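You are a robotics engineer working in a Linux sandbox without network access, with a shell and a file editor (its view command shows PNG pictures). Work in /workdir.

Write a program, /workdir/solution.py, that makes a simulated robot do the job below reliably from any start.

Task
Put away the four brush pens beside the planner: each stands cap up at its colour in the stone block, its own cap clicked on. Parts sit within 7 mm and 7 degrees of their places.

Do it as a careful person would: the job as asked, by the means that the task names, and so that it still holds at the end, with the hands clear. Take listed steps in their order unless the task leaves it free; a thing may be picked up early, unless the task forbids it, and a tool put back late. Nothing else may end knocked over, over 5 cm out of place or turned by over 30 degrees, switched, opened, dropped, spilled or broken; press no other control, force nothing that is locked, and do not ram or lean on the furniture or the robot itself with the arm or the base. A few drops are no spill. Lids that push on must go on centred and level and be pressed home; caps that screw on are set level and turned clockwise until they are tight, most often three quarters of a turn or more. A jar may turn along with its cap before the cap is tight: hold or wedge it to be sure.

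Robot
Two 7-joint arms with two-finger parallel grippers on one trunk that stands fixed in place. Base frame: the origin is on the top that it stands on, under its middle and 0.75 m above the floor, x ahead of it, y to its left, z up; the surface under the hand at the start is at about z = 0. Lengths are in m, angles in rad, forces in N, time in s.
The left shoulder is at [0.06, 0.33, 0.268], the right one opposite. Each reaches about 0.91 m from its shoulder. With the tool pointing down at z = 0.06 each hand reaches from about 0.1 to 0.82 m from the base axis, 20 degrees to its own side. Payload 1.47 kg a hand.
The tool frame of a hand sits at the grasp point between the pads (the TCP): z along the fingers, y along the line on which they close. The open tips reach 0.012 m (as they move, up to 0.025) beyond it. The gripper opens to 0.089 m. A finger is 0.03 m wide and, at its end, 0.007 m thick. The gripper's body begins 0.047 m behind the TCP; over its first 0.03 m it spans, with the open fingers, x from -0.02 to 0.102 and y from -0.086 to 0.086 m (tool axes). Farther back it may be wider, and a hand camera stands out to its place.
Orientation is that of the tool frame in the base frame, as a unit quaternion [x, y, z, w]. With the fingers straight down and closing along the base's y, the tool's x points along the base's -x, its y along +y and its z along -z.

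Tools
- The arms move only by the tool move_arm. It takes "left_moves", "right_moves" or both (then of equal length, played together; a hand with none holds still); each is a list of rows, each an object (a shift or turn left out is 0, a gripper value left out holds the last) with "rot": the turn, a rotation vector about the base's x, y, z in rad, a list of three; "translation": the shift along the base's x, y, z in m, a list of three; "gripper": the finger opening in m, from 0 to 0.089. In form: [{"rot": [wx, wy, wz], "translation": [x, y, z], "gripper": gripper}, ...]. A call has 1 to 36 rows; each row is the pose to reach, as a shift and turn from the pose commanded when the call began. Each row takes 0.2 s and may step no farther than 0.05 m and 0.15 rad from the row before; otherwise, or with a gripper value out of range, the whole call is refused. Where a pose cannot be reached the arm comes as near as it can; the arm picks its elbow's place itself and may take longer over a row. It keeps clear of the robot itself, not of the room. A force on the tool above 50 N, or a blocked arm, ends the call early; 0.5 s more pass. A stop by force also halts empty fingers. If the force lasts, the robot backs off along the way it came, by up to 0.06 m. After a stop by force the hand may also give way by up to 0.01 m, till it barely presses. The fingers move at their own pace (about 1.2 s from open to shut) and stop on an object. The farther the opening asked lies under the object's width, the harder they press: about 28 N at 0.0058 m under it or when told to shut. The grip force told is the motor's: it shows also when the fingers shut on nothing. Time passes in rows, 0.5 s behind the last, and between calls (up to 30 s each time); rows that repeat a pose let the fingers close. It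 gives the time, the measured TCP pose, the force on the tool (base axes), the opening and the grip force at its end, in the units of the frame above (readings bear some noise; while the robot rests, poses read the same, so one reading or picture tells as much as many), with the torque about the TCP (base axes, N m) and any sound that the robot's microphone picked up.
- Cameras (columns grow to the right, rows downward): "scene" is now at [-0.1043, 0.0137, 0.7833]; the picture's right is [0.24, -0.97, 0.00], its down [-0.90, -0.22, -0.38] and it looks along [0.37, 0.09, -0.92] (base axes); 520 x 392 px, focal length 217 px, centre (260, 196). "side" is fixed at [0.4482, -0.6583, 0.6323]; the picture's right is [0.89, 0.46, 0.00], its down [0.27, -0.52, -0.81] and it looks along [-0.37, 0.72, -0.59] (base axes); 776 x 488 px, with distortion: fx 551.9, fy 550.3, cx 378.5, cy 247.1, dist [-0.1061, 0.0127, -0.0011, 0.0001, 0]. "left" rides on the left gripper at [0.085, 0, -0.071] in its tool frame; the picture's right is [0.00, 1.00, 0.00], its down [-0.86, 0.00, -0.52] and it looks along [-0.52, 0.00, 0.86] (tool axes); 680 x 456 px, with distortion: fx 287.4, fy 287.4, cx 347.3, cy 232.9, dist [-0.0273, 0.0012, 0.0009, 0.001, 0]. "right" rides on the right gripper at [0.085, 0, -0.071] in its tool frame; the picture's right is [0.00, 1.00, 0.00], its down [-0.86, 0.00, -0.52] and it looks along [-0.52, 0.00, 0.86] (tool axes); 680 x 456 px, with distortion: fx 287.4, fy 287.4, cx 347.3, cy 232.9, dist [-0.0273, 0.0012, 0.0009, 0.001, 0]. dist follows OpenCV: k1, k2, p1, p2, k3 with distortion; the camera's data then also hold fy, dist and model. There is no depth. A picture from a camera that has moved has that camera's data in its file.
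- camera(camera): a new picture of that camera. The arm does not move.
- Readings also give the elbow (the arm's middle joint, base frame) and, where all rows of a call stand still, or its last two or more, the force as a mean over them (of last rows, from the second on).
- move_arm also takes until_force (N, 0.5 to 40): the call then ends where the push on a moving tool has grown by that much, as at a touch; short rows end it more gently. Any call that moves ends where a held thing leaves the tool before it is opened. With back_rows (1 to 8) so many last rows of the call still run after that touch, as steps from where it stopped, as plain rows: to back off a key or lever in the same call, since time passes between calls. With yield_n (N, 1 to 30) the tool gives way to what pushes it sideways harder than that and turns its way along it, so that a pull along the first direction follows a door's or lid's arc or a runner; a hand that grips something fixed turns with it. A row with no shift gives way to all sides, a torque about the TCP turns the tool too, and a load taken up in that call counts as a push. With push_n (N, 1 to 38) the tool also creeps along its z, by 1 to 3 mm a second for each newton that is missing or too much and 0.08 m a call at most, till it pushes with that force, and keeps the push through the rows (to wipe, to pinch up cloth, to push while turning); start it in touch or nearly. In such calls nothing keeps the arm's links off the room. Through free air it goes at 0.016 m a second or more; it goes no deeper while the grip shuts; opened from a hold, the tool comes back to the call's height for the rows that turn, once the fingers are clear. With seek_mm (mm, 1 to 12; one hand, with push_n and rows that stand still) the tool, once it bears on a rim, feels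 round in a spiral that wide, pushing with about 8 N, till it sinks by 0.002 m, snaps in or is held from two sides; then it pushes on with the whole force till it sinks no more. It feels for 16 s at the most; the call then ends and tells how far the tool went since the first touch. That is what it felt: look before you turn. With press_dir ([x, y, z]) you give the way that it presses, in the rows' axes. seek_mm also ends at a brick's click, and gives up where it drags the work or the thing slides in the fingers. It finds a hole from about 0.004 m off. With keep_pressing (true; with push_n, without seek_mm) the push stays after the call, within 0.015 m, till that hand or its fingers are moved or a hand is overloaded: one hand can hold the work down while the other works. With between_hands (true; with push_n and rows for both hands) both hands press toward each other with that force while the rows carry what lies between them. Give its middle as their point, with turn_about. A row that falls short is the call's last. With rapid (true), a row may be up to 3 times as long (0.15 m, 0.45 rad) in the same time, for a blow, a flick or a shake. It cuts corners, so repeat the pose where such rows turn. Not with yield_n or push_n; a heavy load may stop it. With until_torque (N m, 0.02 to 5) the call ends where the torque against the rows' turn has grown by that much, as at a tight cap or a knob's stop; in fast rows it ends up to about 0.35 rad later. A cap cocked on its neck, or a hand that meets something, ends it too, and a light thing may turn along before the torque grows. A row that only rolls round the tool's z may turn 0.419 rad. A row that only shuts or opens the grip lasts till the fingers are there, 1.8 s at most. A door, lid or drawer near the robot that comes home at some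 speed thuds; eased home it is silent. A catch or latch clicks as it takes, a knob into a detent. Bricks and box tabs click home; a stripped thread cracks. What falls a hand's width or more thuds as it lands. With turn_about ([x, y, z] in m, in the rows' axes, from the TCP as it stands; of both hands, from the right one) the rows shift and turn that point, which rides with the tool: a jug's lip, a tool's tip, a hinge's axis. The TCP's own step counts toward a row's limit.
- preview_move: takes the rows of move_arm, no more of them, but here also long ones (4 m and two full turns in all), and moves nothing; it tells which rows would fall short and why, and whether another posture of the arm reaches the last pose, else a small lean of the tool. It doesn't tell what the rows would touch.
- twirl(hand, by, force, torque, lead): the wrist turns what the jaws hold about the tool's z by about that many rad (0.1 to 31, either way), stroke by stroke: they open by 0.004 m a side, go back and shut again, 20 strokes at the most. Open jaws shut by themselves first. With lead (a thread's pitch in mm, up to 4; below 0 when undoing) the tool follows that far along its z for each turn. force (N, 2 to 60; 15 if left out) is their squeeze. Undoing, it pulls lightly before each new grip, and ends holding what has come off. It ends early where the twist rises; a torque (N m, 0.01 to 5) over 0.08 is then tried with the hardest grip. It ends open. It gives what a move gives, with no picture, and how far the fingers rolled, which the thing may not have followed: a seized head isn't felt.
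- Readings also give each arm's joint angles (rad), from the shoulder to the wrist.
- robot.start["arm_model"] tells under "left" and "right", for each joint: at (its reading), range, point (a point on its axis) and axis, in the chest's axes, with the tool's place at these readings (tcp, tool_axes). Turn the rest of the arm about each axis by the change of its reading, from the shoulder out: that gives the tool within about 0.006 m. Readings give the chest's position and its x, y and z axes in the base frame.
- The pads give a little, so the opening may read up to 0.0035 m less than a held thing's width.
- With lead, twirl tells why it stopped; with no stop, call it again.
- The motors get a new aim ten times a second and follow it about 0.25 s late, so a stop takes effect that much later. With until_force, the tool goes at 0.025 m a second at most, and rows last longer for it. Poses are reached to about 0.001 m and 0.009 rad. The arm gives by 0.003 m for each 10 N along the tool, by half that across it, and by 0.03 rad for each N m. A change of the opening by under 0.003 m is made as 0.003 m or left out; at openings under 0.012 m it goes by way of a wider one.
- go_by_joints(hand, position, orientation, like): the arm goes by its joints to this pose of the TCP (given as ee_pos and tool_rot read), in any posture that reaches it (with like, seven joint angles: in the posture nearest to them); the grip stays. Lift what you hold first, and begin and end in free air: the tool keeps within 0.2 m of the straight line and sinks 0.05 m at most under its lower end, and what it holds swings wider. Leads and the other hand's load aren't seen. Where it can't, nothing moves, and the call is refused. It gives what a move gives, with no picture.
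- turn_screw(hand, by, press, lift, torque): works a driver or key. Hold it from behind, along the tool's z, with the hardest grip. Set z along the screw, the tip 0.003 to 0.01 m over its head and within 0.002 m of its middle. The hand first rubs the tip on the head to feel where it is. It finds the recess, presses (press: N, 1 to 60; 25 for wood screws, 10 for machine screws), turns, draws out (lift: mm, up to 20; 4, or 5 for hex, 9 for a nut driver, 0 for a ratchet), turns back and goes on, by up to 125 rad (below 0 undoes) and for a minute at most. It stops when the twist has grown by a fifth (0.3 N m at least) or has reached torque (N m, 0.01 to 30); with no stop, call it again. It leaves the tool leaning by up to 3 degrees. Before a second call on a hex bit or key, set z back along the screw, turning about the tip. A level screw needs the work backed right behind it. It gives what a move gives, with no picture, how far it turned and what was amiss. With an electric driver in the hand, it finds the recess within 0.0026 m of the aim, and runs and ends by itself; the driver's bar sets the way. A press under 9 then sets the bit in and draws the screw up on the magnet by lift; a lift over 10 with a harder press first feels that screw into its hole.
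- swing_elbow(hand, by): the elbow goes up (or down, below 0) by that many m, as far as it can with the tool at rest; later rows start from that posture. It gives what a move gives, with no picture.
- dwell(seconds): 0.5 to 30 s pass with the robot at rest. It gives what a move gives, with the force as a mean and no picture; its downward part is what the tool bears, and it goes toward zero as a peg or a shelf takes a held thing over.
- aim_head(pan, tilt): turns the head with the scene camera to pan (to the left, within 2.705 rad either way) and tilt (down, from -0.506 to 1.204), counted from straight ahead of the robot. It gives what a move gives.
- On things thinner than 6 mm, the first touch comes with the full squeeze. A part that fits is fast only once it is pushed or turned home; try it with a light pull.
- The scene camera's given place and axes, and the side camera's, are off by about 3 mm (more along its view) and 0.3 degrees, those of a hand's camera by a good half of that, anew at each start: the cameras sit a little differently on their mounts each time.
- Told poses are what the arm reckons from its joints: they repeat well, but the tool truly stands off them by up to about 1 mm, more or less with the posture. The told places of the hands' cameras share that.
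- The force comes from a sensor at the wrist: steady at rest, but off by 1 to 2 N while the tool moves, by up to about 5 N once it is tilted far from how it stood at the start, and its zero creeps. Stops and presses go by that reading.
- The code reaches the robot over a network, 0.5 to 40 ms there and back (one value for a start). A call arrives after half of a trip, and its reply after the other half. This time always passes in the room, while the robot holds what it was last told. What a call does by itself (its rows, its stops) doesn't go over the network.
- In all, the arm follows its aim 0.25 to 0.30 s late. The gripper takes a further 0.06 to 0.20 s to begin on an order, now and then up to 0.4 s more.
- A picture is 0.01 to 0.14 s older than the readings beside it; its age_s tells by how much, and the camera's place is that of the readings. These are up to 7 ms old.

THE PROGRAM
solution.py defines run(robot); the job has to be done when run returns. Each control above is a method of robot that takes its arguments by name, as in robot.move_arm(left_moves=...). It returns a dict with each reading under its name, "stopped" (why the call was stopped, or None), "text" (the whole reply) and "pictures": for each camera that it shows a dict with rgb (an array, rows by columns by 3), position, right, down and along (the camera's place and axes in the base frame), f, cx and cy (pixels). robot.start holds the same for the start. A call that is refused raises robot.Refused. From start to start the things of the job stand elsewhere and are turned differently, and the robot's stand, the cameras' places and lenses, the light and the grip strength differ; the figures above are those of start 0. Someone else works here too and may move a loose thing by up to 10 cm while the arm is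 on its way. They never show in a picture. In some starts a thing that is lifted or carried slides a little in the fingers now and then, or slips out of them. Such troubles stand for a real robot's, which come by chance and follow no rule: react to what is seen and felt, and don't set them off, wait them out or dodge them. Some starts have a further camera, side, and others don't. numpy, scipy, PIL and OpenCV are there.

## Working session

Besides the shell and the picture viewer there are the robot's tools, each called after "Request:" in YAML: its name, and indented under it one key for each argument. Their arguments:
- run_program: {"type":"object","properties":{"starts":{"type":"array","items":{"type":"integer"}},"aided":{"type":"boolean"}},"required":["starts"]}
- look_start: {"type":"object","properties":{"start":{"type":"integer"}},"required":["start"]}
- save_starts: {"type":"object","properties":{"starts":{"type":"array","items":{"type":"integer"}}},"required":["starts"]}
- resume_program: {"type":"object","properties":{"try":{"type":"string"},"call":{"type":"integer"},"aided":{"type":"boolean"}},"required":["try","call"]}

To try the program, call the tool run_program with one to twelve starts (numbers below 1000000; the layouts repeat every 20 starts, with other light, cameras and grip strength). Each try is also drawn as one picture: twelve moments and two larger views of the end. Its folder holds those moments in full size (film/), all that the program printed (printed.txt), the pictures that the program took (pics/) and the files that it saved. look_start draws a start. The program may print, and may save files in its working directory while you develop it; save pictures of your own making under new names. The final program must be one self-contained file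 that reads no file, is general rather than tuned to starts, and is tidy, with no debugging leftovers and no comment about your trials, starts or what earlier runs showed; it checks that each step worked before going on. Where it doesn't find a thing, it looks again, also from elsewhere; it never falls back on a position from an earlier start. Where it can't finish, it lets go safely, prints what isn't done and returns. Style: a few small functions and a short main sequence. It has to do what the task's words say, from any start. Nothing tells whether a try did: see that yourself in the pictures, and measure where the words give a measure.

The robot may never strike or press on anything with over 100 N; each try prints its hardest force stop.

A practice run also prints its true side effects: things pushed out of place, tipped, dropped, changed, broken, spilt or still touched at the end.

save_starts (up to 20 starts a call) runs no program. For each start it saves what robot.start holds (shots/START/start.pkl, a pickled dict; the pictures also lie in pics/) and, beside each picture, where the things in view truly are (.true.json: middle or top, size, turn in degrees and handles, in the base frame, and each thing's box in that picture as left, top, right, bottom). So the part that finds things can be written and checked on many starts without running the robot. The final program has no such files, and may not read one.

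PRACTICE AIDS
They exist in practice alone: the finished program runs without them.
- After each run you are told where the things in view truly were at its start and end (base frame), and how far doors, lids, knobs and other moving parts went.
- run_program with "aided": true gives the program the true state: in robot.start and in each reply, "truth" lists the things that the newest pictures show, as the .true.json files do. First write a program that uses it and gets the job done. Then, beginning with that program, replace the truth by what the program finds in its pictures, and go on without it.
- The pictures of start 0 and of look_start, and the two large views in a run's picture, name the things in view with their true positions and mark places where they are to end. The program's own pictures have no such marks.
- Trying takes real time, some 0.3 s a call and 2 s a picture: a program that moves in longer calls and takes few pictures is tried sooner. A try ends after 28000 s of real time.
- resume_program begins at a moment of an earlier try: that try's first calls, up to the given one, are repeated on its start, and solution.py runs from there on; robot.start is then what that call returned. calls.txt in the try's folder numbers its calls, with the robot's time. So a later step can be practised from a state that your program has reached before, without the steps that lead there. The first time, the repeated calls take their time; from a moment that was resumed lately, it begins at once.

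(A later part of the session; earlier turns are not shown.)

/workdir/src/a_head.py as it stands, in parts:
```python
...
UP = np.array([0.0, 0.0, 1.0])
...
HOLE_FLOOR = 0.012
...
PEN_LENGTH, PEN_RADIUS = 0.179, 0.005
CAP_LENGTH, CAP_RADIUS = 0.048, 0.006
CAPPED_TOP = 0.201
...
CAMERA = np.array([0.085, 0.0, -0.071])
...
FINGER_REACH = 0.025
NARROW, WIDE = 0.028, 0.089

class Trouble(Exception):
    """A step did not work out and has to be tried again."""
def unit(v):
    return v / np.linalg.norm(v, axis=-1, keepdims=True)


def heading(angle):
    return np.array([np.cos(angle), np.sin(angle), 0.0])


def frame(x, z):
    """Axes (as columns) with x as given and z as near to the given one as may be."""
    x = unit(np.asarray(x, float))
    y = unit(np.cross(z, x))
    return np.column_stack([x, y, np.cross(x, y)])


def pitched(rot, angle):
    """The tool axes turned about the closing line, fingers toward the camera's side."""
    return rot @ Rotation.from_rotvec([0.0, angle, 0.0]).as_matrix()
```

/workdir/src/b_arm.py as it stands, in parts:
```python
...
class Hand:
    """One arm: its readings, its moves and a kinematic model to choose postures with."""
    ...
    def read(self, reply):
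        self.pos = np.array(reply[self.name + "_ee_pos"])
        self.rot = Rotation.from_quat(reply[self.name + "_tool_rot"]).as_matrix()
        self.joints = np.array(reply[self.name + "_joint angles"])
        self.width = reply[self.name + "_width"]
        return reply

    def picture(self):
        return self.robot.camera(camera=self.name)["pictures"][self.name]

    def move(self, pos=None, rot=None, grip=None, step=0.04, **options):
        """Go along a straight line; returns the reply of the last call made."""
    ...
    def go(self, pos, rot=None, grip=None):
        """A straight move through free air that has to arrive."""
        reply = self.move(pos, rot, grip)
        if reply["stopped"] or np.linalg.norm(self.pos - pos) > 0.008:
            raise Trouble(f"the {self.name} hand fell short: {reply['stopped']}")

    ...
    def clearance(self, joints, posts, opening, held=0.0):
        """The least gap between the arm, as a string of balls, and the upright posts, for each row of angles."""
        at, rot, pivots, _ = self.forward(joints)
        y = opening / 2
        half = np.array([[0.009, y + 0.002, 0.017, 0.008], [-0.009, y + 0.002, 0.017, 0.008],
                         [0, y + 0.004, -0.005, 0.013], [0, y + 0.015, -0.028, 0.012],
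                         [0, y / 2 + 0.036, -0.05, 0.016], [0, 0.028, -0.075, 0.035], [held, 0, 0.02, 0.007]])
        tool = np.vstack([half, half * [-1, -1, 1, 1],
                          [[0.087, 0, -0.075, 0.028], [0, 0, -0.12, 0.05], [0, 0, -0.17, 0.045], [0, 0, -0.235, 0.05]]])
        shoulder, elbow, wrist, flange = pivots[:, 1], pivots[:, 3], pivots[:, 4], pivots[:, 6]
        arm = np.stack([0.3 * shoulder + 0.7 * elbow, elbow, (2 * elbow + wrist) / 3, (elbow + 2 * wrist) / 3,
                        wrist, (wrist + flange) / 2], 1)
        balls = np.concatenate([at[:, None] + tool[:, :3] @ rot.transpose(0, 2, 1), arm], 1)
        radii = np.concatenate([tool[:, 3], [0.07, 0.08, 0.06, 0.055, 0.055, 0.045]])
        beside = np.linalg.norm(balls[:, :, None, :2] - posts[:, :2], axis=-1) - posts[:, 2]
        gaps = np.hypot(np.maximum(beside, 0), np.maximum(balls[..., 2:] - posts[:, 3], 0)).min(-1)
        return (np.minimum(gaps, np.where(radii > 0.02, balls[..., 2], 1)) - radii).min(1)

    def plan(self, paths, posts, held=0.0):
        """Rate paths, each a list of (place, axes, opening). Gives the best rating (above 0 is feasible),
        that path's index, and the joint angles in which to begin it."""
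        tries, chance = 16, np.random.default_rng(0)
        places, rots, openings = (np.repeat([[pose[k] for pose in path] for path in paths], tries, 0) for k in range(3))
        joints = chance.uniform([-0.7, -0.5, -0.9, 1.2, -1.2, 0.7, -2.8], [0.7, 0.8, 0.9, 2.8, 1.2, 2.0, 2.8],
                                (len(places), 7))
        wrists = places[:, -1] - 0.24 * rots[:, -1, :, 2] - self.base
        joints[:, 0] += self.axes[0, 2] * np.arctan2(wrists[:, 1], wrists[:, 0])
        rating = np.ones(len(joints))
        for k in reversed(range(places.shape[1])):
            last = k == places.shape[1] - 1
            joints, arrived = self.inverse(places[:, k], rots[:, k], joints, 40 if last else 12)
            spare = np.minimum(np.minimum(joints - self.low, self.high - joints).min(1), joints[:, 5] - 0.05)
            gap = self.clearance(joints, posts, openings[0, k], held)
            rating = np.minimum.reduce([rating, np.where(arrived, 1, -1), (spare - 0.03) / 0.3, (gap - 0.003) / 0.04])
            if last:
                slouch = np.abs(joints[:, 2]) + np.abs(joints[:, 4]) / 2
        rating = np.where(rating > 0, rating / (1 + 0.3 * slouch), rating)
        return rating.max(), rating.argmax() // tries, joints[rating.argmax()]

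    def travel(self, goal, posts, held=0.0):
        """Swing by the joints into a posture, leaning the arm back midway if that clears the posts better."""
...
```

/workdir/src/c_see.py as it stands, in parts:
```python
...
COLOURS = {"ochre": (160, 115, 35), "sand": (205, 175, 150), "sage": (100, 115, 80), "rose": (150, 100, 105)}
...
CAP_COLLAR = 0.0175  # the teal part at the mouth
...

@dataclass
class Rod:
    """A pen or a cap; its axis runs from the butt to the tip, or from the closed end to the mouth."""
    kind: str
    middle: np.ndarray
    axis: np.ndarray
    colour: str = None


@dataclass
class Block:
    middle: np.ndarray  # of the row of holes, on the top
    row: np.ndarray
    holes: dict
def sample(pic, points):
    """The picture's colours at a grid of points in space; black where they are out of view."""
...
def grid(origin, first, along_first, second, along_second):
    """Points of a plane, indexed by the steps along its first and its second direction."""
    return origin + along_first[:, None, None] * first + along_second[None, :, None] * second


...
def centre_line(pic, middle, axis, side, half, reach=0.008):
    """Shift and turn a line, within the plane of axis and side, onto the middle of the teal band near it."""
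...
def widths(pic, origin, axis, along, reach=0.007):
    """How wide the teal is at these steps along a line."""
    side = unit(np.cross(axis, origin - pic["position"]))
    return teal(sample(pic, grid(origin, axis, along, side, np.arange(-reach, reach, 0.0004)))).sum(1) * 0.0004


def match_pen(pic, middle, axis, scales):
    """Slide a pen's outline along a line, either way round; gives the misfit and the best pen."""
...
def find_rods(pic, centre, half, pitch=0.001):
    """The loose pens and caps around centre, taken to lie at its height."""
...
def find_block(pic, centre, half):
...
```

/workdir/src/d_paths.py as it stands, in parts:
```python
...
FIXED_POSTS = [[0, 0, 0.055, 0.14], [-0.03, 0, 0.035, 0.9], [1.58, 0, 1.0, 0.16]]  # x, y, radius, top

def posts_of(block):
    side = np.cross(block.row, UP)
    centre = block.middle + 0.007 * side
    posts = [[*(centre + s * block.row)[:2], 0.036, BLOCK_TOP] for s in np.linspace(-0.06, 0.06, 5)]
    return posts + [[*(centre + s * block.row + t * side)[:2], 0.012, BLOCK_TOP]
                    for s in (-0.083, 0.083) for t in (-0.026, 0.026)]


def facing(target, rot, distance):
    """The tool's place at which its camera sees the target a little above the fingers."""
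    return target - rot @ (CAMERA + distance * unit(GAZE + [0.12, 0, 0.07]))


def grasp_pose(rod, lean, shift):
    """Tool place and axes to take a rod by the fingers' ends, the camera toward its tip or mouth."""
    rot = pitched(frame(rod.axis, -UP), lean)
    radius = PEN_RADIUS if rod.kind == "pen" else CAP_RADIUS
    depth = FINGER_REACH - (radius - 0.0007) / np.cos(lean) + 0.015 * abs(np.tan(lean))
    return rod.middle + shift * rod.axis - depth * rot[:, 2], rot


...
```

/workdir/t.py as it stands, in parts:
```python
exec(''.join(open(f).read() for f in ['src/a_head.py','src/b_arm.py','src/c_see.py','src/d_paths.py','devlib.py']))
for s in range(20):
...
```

View /workdir/v/a.png

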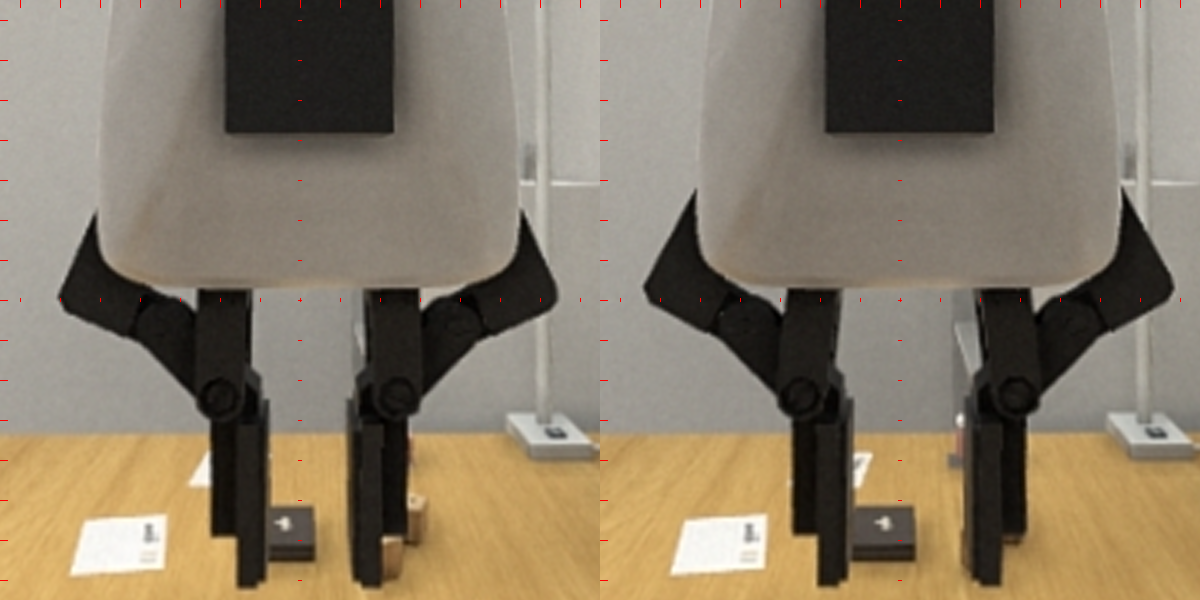

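```bash
cd /workdir
python3 - <<'EOF'
s=open('src/b_arm.py').read()
a=s.index('        half = np.array'); b=s.index('        tool = np.vstack')
s=s[:a]+'''        half = np.array([[0.009, y + 0.003, 0.018, 0.006], [-0.009, y + 0.003, 0.018, 0.006],
                         [0, y + 0.005, 0.003, 0.0095], [0, y + 0.01, -0.022, 0.009], [0, y + 0.022, -0.038, 0.009],
                         [0, 0.65 * y + 0.046, -0.05, 0.011], [0, 0.024, -0.075, 0.03], [held, 0, 0.018, 0.004]])
'''+s[b:]
s=s.replace("def plan(self, paths, posts, held=0.0):","def plan(self, paths, posts):").replace("openings[0, k], held)","openings[0, k])")
open('src/b_arm.py','w').write(s)
s=open('src/a_head.py').read()
s=s.replace("NARROW, WIDE = 0.028, 0.089","WIDE = 0.089")
s=s.replace('''def pitched(rot, angle):
    """The tool axes turned about the closing line, fingers toward the camera's side."""
    return rot @ Rotation.from_rotvec([0.0, angle, 0.0]).as_matrix()
''','''def pitched(rot, pitch, roll=0.0):
    """Tool axes turned about their y (fingers toward the camera's side), after a roll about their x."""
    return rot @ Rotation.from_euler("XY", [roll, pitch]).as_matrix()
''')
open('src/a_head.py','w').write(s)

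s=open('src/c_see.py').read()
s=s.rstrip('\n')+'''


def triangulate(pics, points):
    """Where the sight lines from each picture's camera through its point come closest."""
    across = [np.eye(3) - np.outer(ray, ray) for ray in (unit(p - pic["position"]) for pic, p in zip(pics, points))]
    return np.linalg.solve(sum(across), sum(a @ pic["position"] for a, pic in zip(across, pics)))


def stereo_line(pics, lines, near):
    """The line in space that shows as each picture's (point, direction): its point nearest to near, and its axis."""
    normals = np.array([unit(np.cross(point - pic["position"], axis)) for pic, (point, axis) in zip(pics, lines)])
    axis = unit(np.cross(*normals))
    axis *= np.sign(axis @ lines[0][1])
    levels = [normal @ pic["position"] for normal, pic in zip(normals, pics)]
    return np.linalg.solve(np.vstack([normals, axis]), [*levels, axis @ near]), axis


def stereo_rod(pics, rods):
    """One rod in space from how it shows in two pictures."""
    if rods[0].kind == "cap":
        collars = [rod.middle + (CAP_LENGTH - CAP_COLLAR) / 2 * rod.axis for rod in rods]
        middle = triangulate(pics, collars) - (CAP_LENGTH - CAP_COLLAR) / 2 * rods[0].axis
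        return Rod("cap", middle, unit(rods[0].axis + rods[1].axis), rods[0].colour)
    middle, axis = stereo_line(pics, [(rod.middle, rod.axis) for rod in rods], rods[0].middle)
    return match_pen(pics[0], middle, axis, scales=(1.0,))[1]


def pen_colour_costs(pic, pen):
    """How badly each of the four colours fits the dots on a pen's barrel."""
    toward = unit(np.cross(pen.axis, np.cross(pic["position"] - pen.middle, pen.axis)))
    butt = pen.middle - PEN_LENGTH / 2 * pen.axis + 0.004 * toward
    patch = sample(pic, grid(butt, pen.axis, np.arange(0.027, 0.066, 0.0003),
                             np.cross(toward, pen.axis), np.arange(-0.003, 0.0031, 0.0003)))
    barrel = np.percentile(patch, 30, axis=0)
    extra = (patch - barrel).reshape(-1, 3)
    dots = extra[np.argsort(-extra[:, 0])[:len(extra) // 12]].mean(0)
    return np.linalg.norm(unit(dots) - unit(np.array(list(COLOURS.values())) - [45.0, 80.0, 85.0]), axis=1)


def held_pen(pic, hand, pen):
    """The pen in the tool frame, from where its two ends show; pen is how it was last known to sit there."""
    line = centre_line(pic, hand.pos + hand.rot @ (pen.middle + 0.04 * pen.axis), hand.rot @ pen.axis,
                       hand.rot[:, 1], 0.025)
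    if line is None:
        return None
    side = hand.rot[:, 1] @ (line[0] - hand.pos)
    pivot = pen.middle - pen.axis * pen.middle[0] / pen.axis[0]
    pivot[1] = side
    along = np.arange(-0.13, 0.1, 0.0004)
    seen = widths(pic, hand.pos + hand.rot @ pivot, hand.rot @ pen.axis, along, reach=0.0025) > 0.0025
    labels, count = ndimage.label(ndimage.binary_closing(seen, np.ones(8)))
    runs = [along[run] for run, in ndimage.find_objects(labels) if run.stop - run.start > 25]
    if not runs or not 0.13 < runs[-1][-1] - runs[0][0] < 0.21:
        return None
    ends = [pivot + s * pen.axis for s in (runs[0][0], runs[-1][-1])]
    return seat_rod("pen", pivot, ends, [(-PEN_LENGTH / 2, -0.0043), (0.166 - PEN_LENGTH / 2, -0.002)])


def seat_rod(kind, pivot, sights, marks):
    """Slide and turn a rod through the pivot, between the pads, till its marks (along, outward) lie on the sights."""
    def pose(v):
        return pivot + v[0] * pitched(np.eye(3), v[1])[:, 0], pitched(np.eye(3), v[1])

    def misses(v):
        middle, rot = pose(v)
        return [np.cross(unit(sight - CAMERA), middle + rot @ [along, 0, out] - CAMERA)[1] * 1e3
                for sight, (along, out) in zip(sights, marks)]

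    middle, rot = pose(least_squares(misses, [0.0, 0.0]).x)
    return Rod(kind, middle, rot[:, 0])


def held_cap(pic, hand, cap):
    """The cap in the tool frame, from where its ends show; cap is how it was last known to sit there."""
    line = centre_line(pic, hand.pos + hand.rot @ (cap.middle + 0.018 * cap.axis), hand.rot @ cap.axis,
                       hand.rot[:, 1], 0.008, reach=0.01)
    if line is None:
        return None
    return Rod("cap", np.array([cap.middle[0], hand.rot[:, 1] @ (line[0] - hand.pos), cap.middle[2]]), cap.axis)


def upright_line(pic, hole, low, high):
    """How the pen that stands in this hole shows between two heights: a point and a direction."""
    middle = np.array([*hole[:2], (low + high) / 2])
    return centre_line(pic, middle, UP, unit(np.cross(UP, middle - pic["position"])), (high - low) / 2, reach=0.013)


'''
open('src/c_see.py','w').write(s)

s=open('src/d_paths.py').read()
a=s.index('def grasp_pose')
s=s[:a]+'''def grasp_pose(rod, grip):
    """Tool place and axes that take a rod by the fingers' ends, just above what it lies on."""
    rot = pitched(frame(rod.axis, -UP), grip.lean, grip.roll)
    radius, shift = (PEN_RADIUS, 0.0) if rod.kind == "pen" else (CAP_RADIUS, -0.004)
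    raised = 0.0007 + 0.015 * abs(grip.lean) + (grip.opening / 2 + 0.008) * abs(grip.roll)
    return rod.middle + shift * rod.axis - (FINGER_REACH - radius + raised) * rot[:, 2], rot


def grasp_path(hand, rod, grip, aside):
    """Entry, on the way, side look, look, halfway down, grasp."""
    pos, rot = grasp_pose(rod, grip)
    look = pos + 0.085 * UP
    out = (look - hand.base) * [1, 1, 0]
    entry = hand.base + unit(out) * np.clip(np.linalg.norm(out), 0.24, 0.6) + 0.28 * UP
    return [(entry, rot, WIDE), ((entry + look) / 2, rot, WIDE), (look + aside * rot[:, 1], rot, WIDE),
            (look, rot, WIDE), ((look + pos) / 2, rot, grip.opening), (pos, rot, grip.opening)]


def upright_pose(held, angle, end):
    """Tool place and axes, facing this way, at which a held pen has its butt, or a cap its mouth, down at end."""
    way, length = (1, PEN_LENGTH) if held.kind == "pen" else (-1, CAP_LENGTH)
    rot = frame(way * UP, heading(angle)) @ frame(held.axis, UP).T
    return end + length / 2 * UP - rot @ held.middle, rot


def pen_path(block, hole, held, angle):
    """Look at the block, on the way, ready, backed off, above the hole, in the hole."""
    above, rot = upright_pose(held, angle, hole + 0.01 * UP)
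    tilted = pitched(frame(UP, heading(angle)), -np.pi / 4)
    look, ready = facing(block.middle, tilted, 0.33), above + 0.06 * UP - 0.04 * heading(angle)
    return [(look, tilted, 0.01), ((look + ready) / 2, pitched(rot, -np.pi / 8), 0.01), (ready, rot, 0.02),
            (above - 0.02 * UP - 0.025 * heading(angle), rot, 0.02), (above, rot, 0.02), (above - 0.04 * UP, rot, 0.02)]


def cap_path(block, hole, held, angle):
    """Look at the block, on the way, the two looks at the pen, above the tip, pressed home."""
    home, rot = upright_pose(held, angle, np.array([*hole[:2], CAPPED_TOP - CAP_LENGTH]))
    tilted = frame(-heading(angle), -UP)
    look, ready = facing(block.middle, tilted, 0.33), home + 0.035 * UP - 0.045 * heading(angle)
    return [(look, tilted, 0.013), ((look + ready) / 2, pitched(rot, np.pi / 4), 0.013),
            (ready - 0.02 * rot[:, 1], rot, 0.013), (ready + 0.02 * rot[:, 1], rot, 0.013),
            (home + 0.05 * UP, rot, 0.022), (home, rot, 0.022)]


'''
s=s.replace('''def posts_of(block):''','''@dataclass
class Grip:
    lean: float
    roll: float
    opening: float
    merit: float


GRIPS = [Grip(0, 0, 0.027, 1.0), Grip(-0.2, 0, 0.027, 0.4), Grip(0.2, 0, 0.027, 0.4)]
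GRIPS += [Grip(lean, roll, 0.022, 0.15) for lean in (0, -0.2, 0.2) for roll in (-0.13, 0.13)]


def posts_of(block):''')
open('src/d_paths.py','w').write(s)
EOF
cat > src/e_job.py <<'EOF'
# ---------------------------------------------------------------- the job

WORK_MIDDLE = np.array([0.3, 0.0, 0.0055])
LOOKOUTS = [(0.36, 0.2), (0.36, -0.2), (0.3, 0.02), (0.42, 0.4), (0.42, -0.4), (0.5, -0.02)]


def nearest(rods, like, within):
    """The rod of the same kind that lies nearest to a given one, if it is near enough."""
    rods = [rod for rod in rods if rod.kind == like.kind and np.linalg.norm(rod.middle - like.middle) < within]
    return min(rods, key=lambda rod: np.linalg.norm(rod.middle - like.middle), default=None)


def in_tool(hand, rod):
    return Rod(rod.kind, (rod.middle - hand.pos) @ hand.rot, rod.axis @ hand.rot, rod.colour)


class Job:
    def __init__(self, robot):
        self.hands = [Hand(robot, "left"), Hand(robot, "right")]
        self.block, self.loose, self.standing, self.capped = None, [], [], []

    def posts(self, but=None):
        """All that an arm has to keep clear of, as upright cylinders."""
        posts = FIXED_POSTS + [[*hand.base[:2], 0.06, 0.3] for hand in self.hands]
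        if self.block:
            posts += posts_of(self.block)
            posts += [[*self.block.holes[colour][:2], 0.007, CAPPED_TOP] for colour in self.standing if colour != but]
        return np.array(posts)

    def send(self, hand, pos, rot):
        rating, _, joints = hand.plan([[(pos, rot, hand.width)]], self.posts())
        if rating <= 0:
            raise Trouble(f"the {hand.name} hand cannot reach {pos.round(2)}")
        hand.travel(joints, self.posts())

    def park(self, hand):
        outward = heading(np.sign(hand.base[1]) * 1.1)
        spot = hand.base + 0.36 * outward + 0.34 * UP
        if np.linalg.norm(hand.pos - spot) > 0.02:
            self.send(hand, spot, frame(-heading(0), -UP))

    def call_on(self, hand):
        """Give one hand the desk to itself."""
        for other in self.hands:
            if other is not hand:
                self.park(other)

    # ---- finding

    def overlook(self, spot):
        """Look down on the desk from above a spot, and note the block and the loose things."""
        hand = self.hands[int(spot[1] < 0)]
        self.call_on(hand)
        rot = pitched(frame(-heading(0), -UP), 0.5)
        self.send(hand, np.array([*spot, 0.44]) - rot @ CAMERA, rot)
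        pic = hand.picture()
        self.block = find_block(pic, WORK_MIDDLE, 0.36) or self.block
        for rod in find_rods(pic, WORK_MIDDLE, 0.6):
            if nearest(self.loose, rod, 0.025) is None:
                self.loose.append(rod)

    def survey(self):
        self.loose = []
        for count, spot in enumerate(LOOKOUTS, 1):
            self.overlook(spot)
            kinds = [rod.kind for rod in self.loose]
            if (count > 1 and self.block and kinds.count("pen") >= 4 - len(self.standing)
                    and kinds.count("cap") >= 4 - len(self.capped)):
                return

    def choose_grasp(self, rod):
        options = []
        for grip, hand in itertools.product(GRIPS, self.hands):
            if options and max(option[0] for option in options) >= 0.7 * grip.merit:
                break
            asides = (-0.04, 0.04)
            rating, index, joints = hand.plan([grasp_path(hand, rod, grip, aside) for aside in asides], self.posts())
            options.append((rating * grip.merit, hand, grip, asides[index], joints))
        rating, *choice = max(options, key=lambda option: option[0])
        if rating <= 0:
            raise Trouble(f"no hand can take the {rod.kind} at {rod.middle.round(2)}")
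        return choice

    def inspect(self, rod):
        """Bring a hand over a rod, following it if it has moved, and measure it from two places."""
        for _ in range(4):
            hand, grip, aside, joints = self.choose_grasp(rod)
            entry, _, side, look, _, _ = grasp_path(hand, rod, grip, aside)
            self.call_on(hand)
            hand.travel(joints, self.posts())
            pics, views = [], []
            for pos, rot, opening in (side, look):
                hand.go(pos, rot, opening)
                pics.insert(0, hand.picture())
                views.insert(0, nearest(find_rods(pics[0], rod.middle, 0.22, 0.0007), rod, 0.12))
            if None not in views and np.linalg.norm(views[0].middle - views[1].middle) < 0.015:
                found = stereo_rod(pics, views)
                settled = np.linalg.norm(found.middle - rod.middle) < 0.03 and found.axis @ rod.axis > 0.97
                rod.middle, rod.axis = found.middle, found.axis
                if settled:
                    return hand, grip, entry, pics, found
            elif views[0] is None:
                hand.go(*entry)
                break
            hand.go(*entry)
        raise Trouble(f"the {rod.kind} is not where it was")

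    def read_pens(self):
        """Tell the pens' colours by their dots."""
        pens, costs = [rod for rod in self.loose if rod.kind == "pen"], []
        for pen in pens:
            hand, _, entry, pics, _ = self.inspect(pen)
            costs.append(sum(pen_colour_costs(pic, pen) for pic in pics))
            hand.go(*entry)
        wanted = [k for k, colour in enumerate(COLOURS) if colour not in self.standing]
        for i, k in zip(*linear_sum_assignment(np.array(costs)[:, wanted])):
            pens[i].colour = list(COLOURS)[wanted[k]]

    # ---- handling

    def pick(self, rod):
        """Take a rod off the desk; gives the hand and how the rod sits in it."""
        hand, grip, entry, _, _ = self.inspect(rod)
        if rod.middle[2] < 0.0095:
            rod.middle[2] = PEN_RADIUS if rod.kind == "pen" else CAP_RADIUS
            rod.axis = unit(rod.axis * [1, 1, 0])
        pos, rot = grasp_pose(rod, grip)
        hand.go(pos + 0.05 * UP, rot, grip.opening)
        hand.go(pos + 0.018 * UP, rot)
        if hand.move(pos - 0.002 * UP, rot, step=0.0015, until_force=2.5)["stopped"]:
            hand.move(hand.pos + 0.0005 * UP)
        hand.move(grip=0.0)
        held = in_tool(hand, rod)
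        hand.go(pos + 0.085 * UP)
        hand.go(entry[0])
        if not 0.007 < hand.width < 0.016:
            raise Trouble(f"the {rod.kind} is not in the fingers")
        return hand, held

    def approach(self, hand, held, make_path):
        """Carry a rod to the block, find the block anew and turn the rod upright in front of its hole."""
        colour, angles = held.colour, np.radians(np.arange(90, 300, 10))
        paths = [make_path(self.block, self.block.holes[colour], held, angle) for angle in angles]
        rating, index, joints = hand.plan(paths, self.posts(but=colour))
        if rating <= 0:
            raise Trouble(f"the {hand.name} hand cannot reach the {colour} hole")
        hand.travel(joints, self.posts(), held=0.09 if held.kind == "pen" else 0.03)
        block = find_block(hand.picture(), self.block.middle, 0.12)
        if block is None:
            raise Trouble("the block is not where it was")
        self.block = block
        path = make_path(block, block.holes[colour], held, angles[index])
        hand.go(*path[2][:2])
        return path, angles[index]

    def stand(self, pen):
        hand, held = self.pick(pen)
        path, angle = self.approach(hand, held, pen_path)
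        hole = self.block.holes[pen.colour]
        for height in (0.008, 0.006):
            held = held_pen(hand.picture(), hand, held)
            if held is None:
                raise Trouble("the pen is not in the fingers")
            hand.go(*upright_pose(held, angle, hole + height * UP))
        top = hand.pos - 0.006 * UP
        for _ in range(3):
            if not hand.move(hand.pos * [1, 1, 0] + (top[2] - 0.03) * UP, step=0.002, until_force=3)["stopped"]:
                break
        if top[2] - hand.pos[2] < 0.005:
            raise Trouble("the pen does not enter its hole")
        hand.move(grip=0.02)
        hand.go(hand.pos - 0.025 * heading(angle))
        hand.go(hand.pos + 0.06 * UP - 0.02 * heading(angle))
        self.standing.append(pen.colour)
        self.loose.remove(pen)
        hand.picture()
        hand.go(*path[0][:2])

    def cap(self, cap):
        hand, held = self.pick(cap)
        path, angle = self.approach(hand, held, cap_path)
        hole, pics = self.block.holes[cap.colour], [hand.picture()]
        hand.go(*path[3][:2])
        pics.append(hand.picture())
        lines = [upright_line(pic, hole, 0.115, 0.165) for pic in pics]
        if None in lines:
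            raise Trouble("the pen is not in its hole")
        point, axis = stereo_line(pics, lines, np.array([*hole[:2], 0.14]))
        tip = hole + (point - hole) * (HOLE_FLOOR + PEN_LENGTH - 0.034) / (point[2] - 0.034)
        tip[2] = HOLE_FLOOR + PEN_LENGTH
        held = held_cap(pics[1], hand, held)
        if held is None:
            raise Trouble("the cap is not in the fingers")
        above, rot = upright_pose(held, angle, tip + 0.008 * UP)
        hand.go(above - 0.03 * heading(angle), rot)
        hand.go(above, rot)
        hand.picture()
        hand.move(above - 0.04 * UP, step=0.004, until_force=4)
        for force in (12, 18):
            if "snap" in hand.move(hand.pos - 0.014 * UP, step=0.0015, until_force=force)["text"]:
                break
        else:
            raise Trouble("the cap did not click")
        hand.move(grip=0.022)
        hand.go(hand.pos - 0.04 * heading(angle))
        self.capped.append(cap.colour)
        self.loose.remove(cap)
        hand.picture()
        hand.go(*path[0][:2])

    def crowding(self, colour):
        """How near the loose things of a colour lie to the other colours' holes."""
        return min(np.linalg.norm(rod.middle - hole) for rod in self.loose if rod.colour == colour
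                   for other, hole in self.block.holes.items() if other != colour)

    def find(self, kind, colour):
        return next(rod for rod in self.loose if (rod.kind, rod.colour) == (kind, colour))


def run(robot):
    job = Job(robot)
    job.survey()
    job.read_pens()
    for colour in sorted(COLOURS, key=job.crowding):
        job.stand(job.find("pen", colour))
        job.cap(job.find("cap", colour))
    for hand in job.hands:
        job.park(hand)
EOF
sed -i 's/^@dataclass\nclass Rod/X/' src/c_see.py; python3 - <<'EOF'
s=open('/workdir/src/c_see.py').read()
s=s.replace('@dataclass\nclass Rod','@dataclass(eq=False)\nclass Rod')
open('/workdir/src/c_see.py','w').write(s)
EOF
cat > src/z_dev.py <<'EOF'


# ======== dev only
import sys, pickle, traceback
np.set_printoptions(precision=4, suppress=True, linewidth=200)
LOG = []
def _truth(o):
    t = o.get('truth')
    if isinstance(t, dict): t = t['things']
    return {x['name']: x for x in t if 'brush pen' in x['name'] or 'pen cap' in x['name'] or 'block' in x['name']} if t else None
class Recorder:
    def __init__(s, robot): s._r = robot; s.start = robot.start; s.Refused = robot.Refused; s.n = 0
    def __getattr__(s, name):
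        f = getattr(s._r, name)
        def call(**kw):
            fr = sys._getframe(1); st = []
            while fr: st.append(fr.f_code.co_name); fr = fr.f_back
            e = dict(call=name, stack=[x for x in st[::-1] if not x.startswith(('_', '<', 'run'))], kw={k: v for k, v in kw.items() if 'moves' not in k})
            e['hand'] = kw.get('hand') or kw.get('camera') or ('left' if 'left_moves' in kw else 'right')
            try: o = f(**kw)
            except s.Refused as r:
                e['refused'] = str(r); LOG.append(e); raise
            s.n += 1; e['n'] = s.n
            e['reply'] = {k: v for k, v in o.items() if k != 'truth'}; e['truth'] = _truth(o); LOG.append(e)
            return o
        return call
def _wrap(name):
    f = globals()[name]
    def g(*a, **k):
        r = f(*a, **k)
        def plain(x):
            if isinstance(x, (Rod, Block)): return {k: (v.copy() if hasattr(v, 'copy') else v) for k, v in vars(x).items()}
            if isinstance(x, Hand): return dict(pos=x.pos.copy(), rot=x.rot.copy(), width=x.width, name=x.name)
            if isinstance(x, (list, tuple)): return [plain(y) for y in x]
            return x
        LOG.append(dict(fn=name, args=plain(a), kwargs=k, result=plain(r))); return r
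    globals()[name] = g
for _n in ['find_rods', 'find_block', 'stereo_rod', 'pen_colour_costs', 'held_pen', 'held_cap', 'upright_line', 'stereo_line', 'in_tool']:
    if _n in globals(): _wrap(_n)
_run = run
def run(robot):
    LOG.append(dict(call='start', stack=[], truth=_truth(robot.start), reply={k: v for k, v in robot.start.items() if k not in ('truth', 'pictures')}))
    try: _run(Recorder(robot))
    except Exception: print(traceback.format_exc()[-700:])
    finally: pickle.dump(LOG, open('log.pkl', 'wb'))
EOF
cat > build.sh <<'EOF'
#!/bin/bash
cd /workdir
cat src/a_head.py src/b_arm.py src/c_see.py src/d_paths.py src/e_job.py > sol.py
cp sol.py solution.py
if [ "$1" = dev ]; then cat src/z_dev.py >> solution.py; fi
python3 -m py_compile solution.py && wc -l solution.py
EOF
chmod +x build.sh; ./build.sh dev
```

```text
851 solution.py
```

Request:
run_program:
  starts: [2,3]
  aided: true

```text
start 2: the program ran to its end; ended at 112 s after 57 calls; force stops 0; side effects: none; picture: runs/008_start2/film.png
truly, at the start (base frame, m): stone pen block middle [0.184, -0.097, 0.028], turned 109.0 degrees; ochre brush pen middle [0.292, 0.277, 0.005], turned -90.0 degrees; sand brush pen middle [0.324, 0.31, 0.005], turned -114.0 degrees; sage brush pen middle [0.461, -0.072, 0.017], turned 19.0 degrees; rose brush pen middle [0.367, -0.167, 0.005], turned 154.0 degrees; ochre pen cap middle [0.219, 0.143, 0.006], turned -86.0 degrees; sand pen cap middle [0.251, -0.285, 0.006], turned -90.0 degrees; sage pen cap middle [0.348, 0.071, 0.017], turned 156.0 degrees; rose pen cap middle [0.206, 0.22, 0.006], turned -90.0 degrees; sepia fineliner cap middle [0.669, -0.187, 0.122], turned 0.0 degrees; black fineliner cap middle [0.669,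 -0.161, 0.122], turned 0.0 degrees; blush highlighter cap middle [0.669, -0.213, 0.122], turned 0.0 degrees; binder clip lever middle [0.506, -0.042, 0.015], turned to 31.4 degrees (shut 0.0, open 68.0); wire binder clip middle [0.511, -0.052, 0.002], turned -65.0 degrees; sepia fineliner middle [0.67, -0.187, 0.066], turned 0.0 degrees; black fineliner middle [0.67, -0.161, 0.066], turned 0.0 degrees
truly, at the end (base frame, m): stone pen block middle [0.184, -0.097, 0.028], turned 109.0 degrees; ochre brush pen middle [0.292, 0.277, 0.005], turned -90.0 degrees; sand brush pen middle [0.324, 0.31, 0.005], turned -114.0 degrees; sage brush pen middle [0.461, -0.072, 0.017], turned 19.0 degrees; rose brush pen middle [0.367, -0.167, 0.005], turned 154.0 degrees; ochre pen cap middle [0.219, 0.143, 0.006], turned -86.0 degrees; sand pen cap middle [0.251, -0.285, 0.006], turned -90.0 degrees; sage pen cap middle [0.348, 0.071, 0.017], turned 156.0 degrees; rose pen cap middle [0.206, 0.22, 0.006], turned -90.0 degrees; binder clip lever middle [0.506, -0.042, 0.015], turned to 31.4 degrees (shut 0.0, open 68.0); black fineliner cap middle [0.669, -0.161, 0.122], turned 0.0 degrees; sepia fineliner cap middle [0.669, -0.187, 0.122], turned 0.0 degrees; right calendar page middle [0.457, 0.016, 0.013], its own corners [[0.335, 0.036, 0.009], [0.395, -0.088, 0.014], [0.578, -0.002, 0.014], [0.521, 0.123, 0.009]], 100% lying open; review page middle [0.458, 0.016, 0.012], its own corners [[0.335, 0.036, 0.009], [0.395, -0.088, 0.014], [0.578, -0.002, 0.014], [0.521, 0.123, 0.009]], 100% lying open; wire binder clip middle [0.511, -0.052, 0.002], turned -65.0 degrees; planner middle [0.461, 0.013, 0.007], turned -65.0 degrees
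truly, parts that move: binder clip lever turns from 0 (shut) to 68 (open) degrees: 31.4 at the start, 31.4 to 31.4 on the way, 31.4 at the end; print key slides from 0 (shut) to 2 (open) mm: -0 at the start, -0 to -0 on the way, -0 at the end; label printer's power key slides from 0 (shut) to 2 (open) mm: -0 at the start, -0 to -0 on the way, -0 at the end; binder clip lever turns from 0 (shut) to 67 (open) degrees: 32.8 at the start, 32.8 to 32.8 on the way, 32.8 at the end; planner cover turns from 0 (shut) to 180 (open) degrees: 177.9 at the start, 177.9 to 177.9 on the way, 177.9 at the end; cassette flap turns from 0 (shut) to 110 (open) degrees: -0 at the start, -0 to -0 on the way, -0 at the end; ink pad lid turns from 0 (shut) to 175 (open) degrees: -0 at the start, -0 to -0 on the way, -0 at the end
Traceback (most recent call last):
  File "solution.py", line 849, in run
    try: _run(Recorder(robot))
         ~~~~^^^^^^^^^^^^^^^^^
  File "solution.py", line 801, in run
    job.read_pens()
    ~~~~~~~~~~~~~^^
  File "solution.py", line 690, in read_pens
    hand, _, entry, pics, _ = self.inspect(pen)
                              ~~~~~~~~~~~~^^^^^
  File "solution.py", line 684, in inspect
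    raise Trouble(f"the {rod.kind} is not where it was")
<run_path>.Trouble: the pen is not where it was

start 3: the program ran to its end; ended at 72 s after 20 calls; force stops 0; side effects: none; picture: runs/008_start3/film.png
truly, at the start (base frame, m): stone pen block middle [0.195, -0.137, 0.028], turned 116.0 degrees; ochre brush pen middle [0.287, 0.224, 0.005], turned -93.0 degrees; sand brush pen middle [0.266, 0.301, 0.005], turned -108.0 degrees; sage brush pen middle [0.448, -0.121, 0.017], turned 9.0 degrees; rose brush pen middle [0.349, -0.228, 0.005], turned 149.0 degrees; ochre pen cap middle [0.206, 0.095, 0.006], turned -90.0 degrees; sand pen cap middle [0.257, -0.299, 0.006], turned -84.0 degrees; sage pen cap middle [0.362, 0.039, 0.017], turned 146.0 degrees; rose pen cap middle [0.222, 0.171, 0.006], turned -95.0 degrees; planner spine middle [0.442, 0.034, 0.008], turned to 89.0 degrees (shut -2.0, open 93.0); right calendar page middle [0.46, -0.034, 0.013], its own corners [[0.343, 0.007, 0.009], [0.381, -0.125, 0.014], [0.575, -0.073, 0.014], [0.542, 0.06, 0.009]], 100% lying open; left calendar page middle [0.424, 0.101, 0.012], its own corners [[0.309, 0.141, 0.014], [0.343, 0.007, 0.009], [0.542, 0.061, 0.009], [0.504, 0.193, 0.014]], 100% lying open; planner middle [0.463, -0.038, 0.007], turned -75.0 degrees; planner cover middle [0.424, 0.104, 0.007], turned to 177.9 degrees (shut 0.0, open 180.0); binder clip lever middle [0.498, -0.099, 0.015], turned to 31.4 degrees (shut 0.0, open 68.0); elastic strap middle [0.467, -0.081, 0.001], its own corners [[0.371, -0.111, 0.004], [0.369, -0.104, 0.004], [0.574, -0.057, 0.001], [0.572, -0.049, 0.001]], 100% lying open
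truly, at the end (base frame, m): stone pen block middle [0.195, -0.137, 0.028], turned 116.0 degrees; ochre brush pen middle [0.287, 0.224, 0.005], turned -93.0 degrees; sand brush pen middle [0.266, 0.301, 0.005], turned -108.0 degrees; sage brush pen middle [0.448, -0.121, 0.017], turned 9.0 degrees; rose brush pen middle [0.349, -0.228, 0.005], turned 149.0 degrees; ochre pen cap middle [0.206, 0.095, 0.006], turned -90.0 degrees; sand pen cap middle [0.257, -0.299, 0.006], turned -84.0 degrees; sage pen cap middle [0.362, 0.039, 0.017], turned 146.0 degrees; rose pen cap middle [0.222, 0.171, 0.006], turned -95.0 degrees; olive highlighter middle [0.378, 0.278, 0.006], turned 67.0 degrees; binder clip lever middle [0.404, 0.168, 0.015], turned to 32.5 degrees (shut 0.0, open 67.0); wire binder clip middle [0.402, 0.179, 0.002], turned 102.0 degrees; olive highlighter cap middle [0.429, 0.255, 0.006], turned 67.0 degrees; left calendar page middle [0.424, 0.101, 0.012], its own corners [[0.309, 0.141, 0.014], [0.343, 0.007, 0.009], [0.542, 0.061, 0.009], [0.504, 0.193, 0.014]], 100% lying open; planner cover middle [0.424, 0.104, 0.007], turned to 177.9 degrees (shut 0.0, open 180.0); swatch card middle [0.26, 0.55, 0.0], its own corners [[0.216, 0.597, 0.0], [0.231, 0.493, 0.0], [0.304, 0.503, 0.0], [0.289, 0.607, 0.0]], 100% lying open
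truly, parts that move: planner spine turns from -2 (shut) to 93 (open) degrees: 89 at the start, 89 to 89 on the way, 89 at the end; planner cover turns from 0 (shut) to 180 (open) degrees: 177.9 at the start, 177.9 to 177.9 on the way, 177.9 at the end; binder clip lever turns from 0 (shut) to 68 (open) degrees: 31.4 at the start, 31.4 to 31.4 on the way, 31.4 at the end; print key slides from 0 (shut) to 2 (open) mm: -0 at the start, -0 to -0 on the way, -0 at the end; label printer's power key slides from 0 (shut) to 2 (open) mm: -0 at the start, -0 to -0 on the way, -0 at the end; binder clip lever turns from 0 (shut) to 67 (open) degrees: 32.5 at the start, 32.5 to 32.5 on the way, 32.5 at the end; cassette flap turns from 0 (shut) to 110 (open) degrees: -0 at the start, -0 to -0 on the way, -0 at the end
Traceback (most recent call last):
  File "solution.py", line 849, in run
    try: _run(Recorder(robot))
         ~~~~^^^^^^^^^^^^^^^^^
  File "solution.py", line 801, in run
    job.read_pens()
    ~~~~~~~~~~~~~^^
  File "solution.py", line 690, in read_pens
    hand, _, entry, pics, _ = self.inspect(pen)
                              ~~~~~~~~~~~~^^^^^
  File "solution.py", line 684, in inspect
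    raise Trouble(f"the {rod.kind} is not where it was")
<run_path>.Trouble: the pen is not where it was
```

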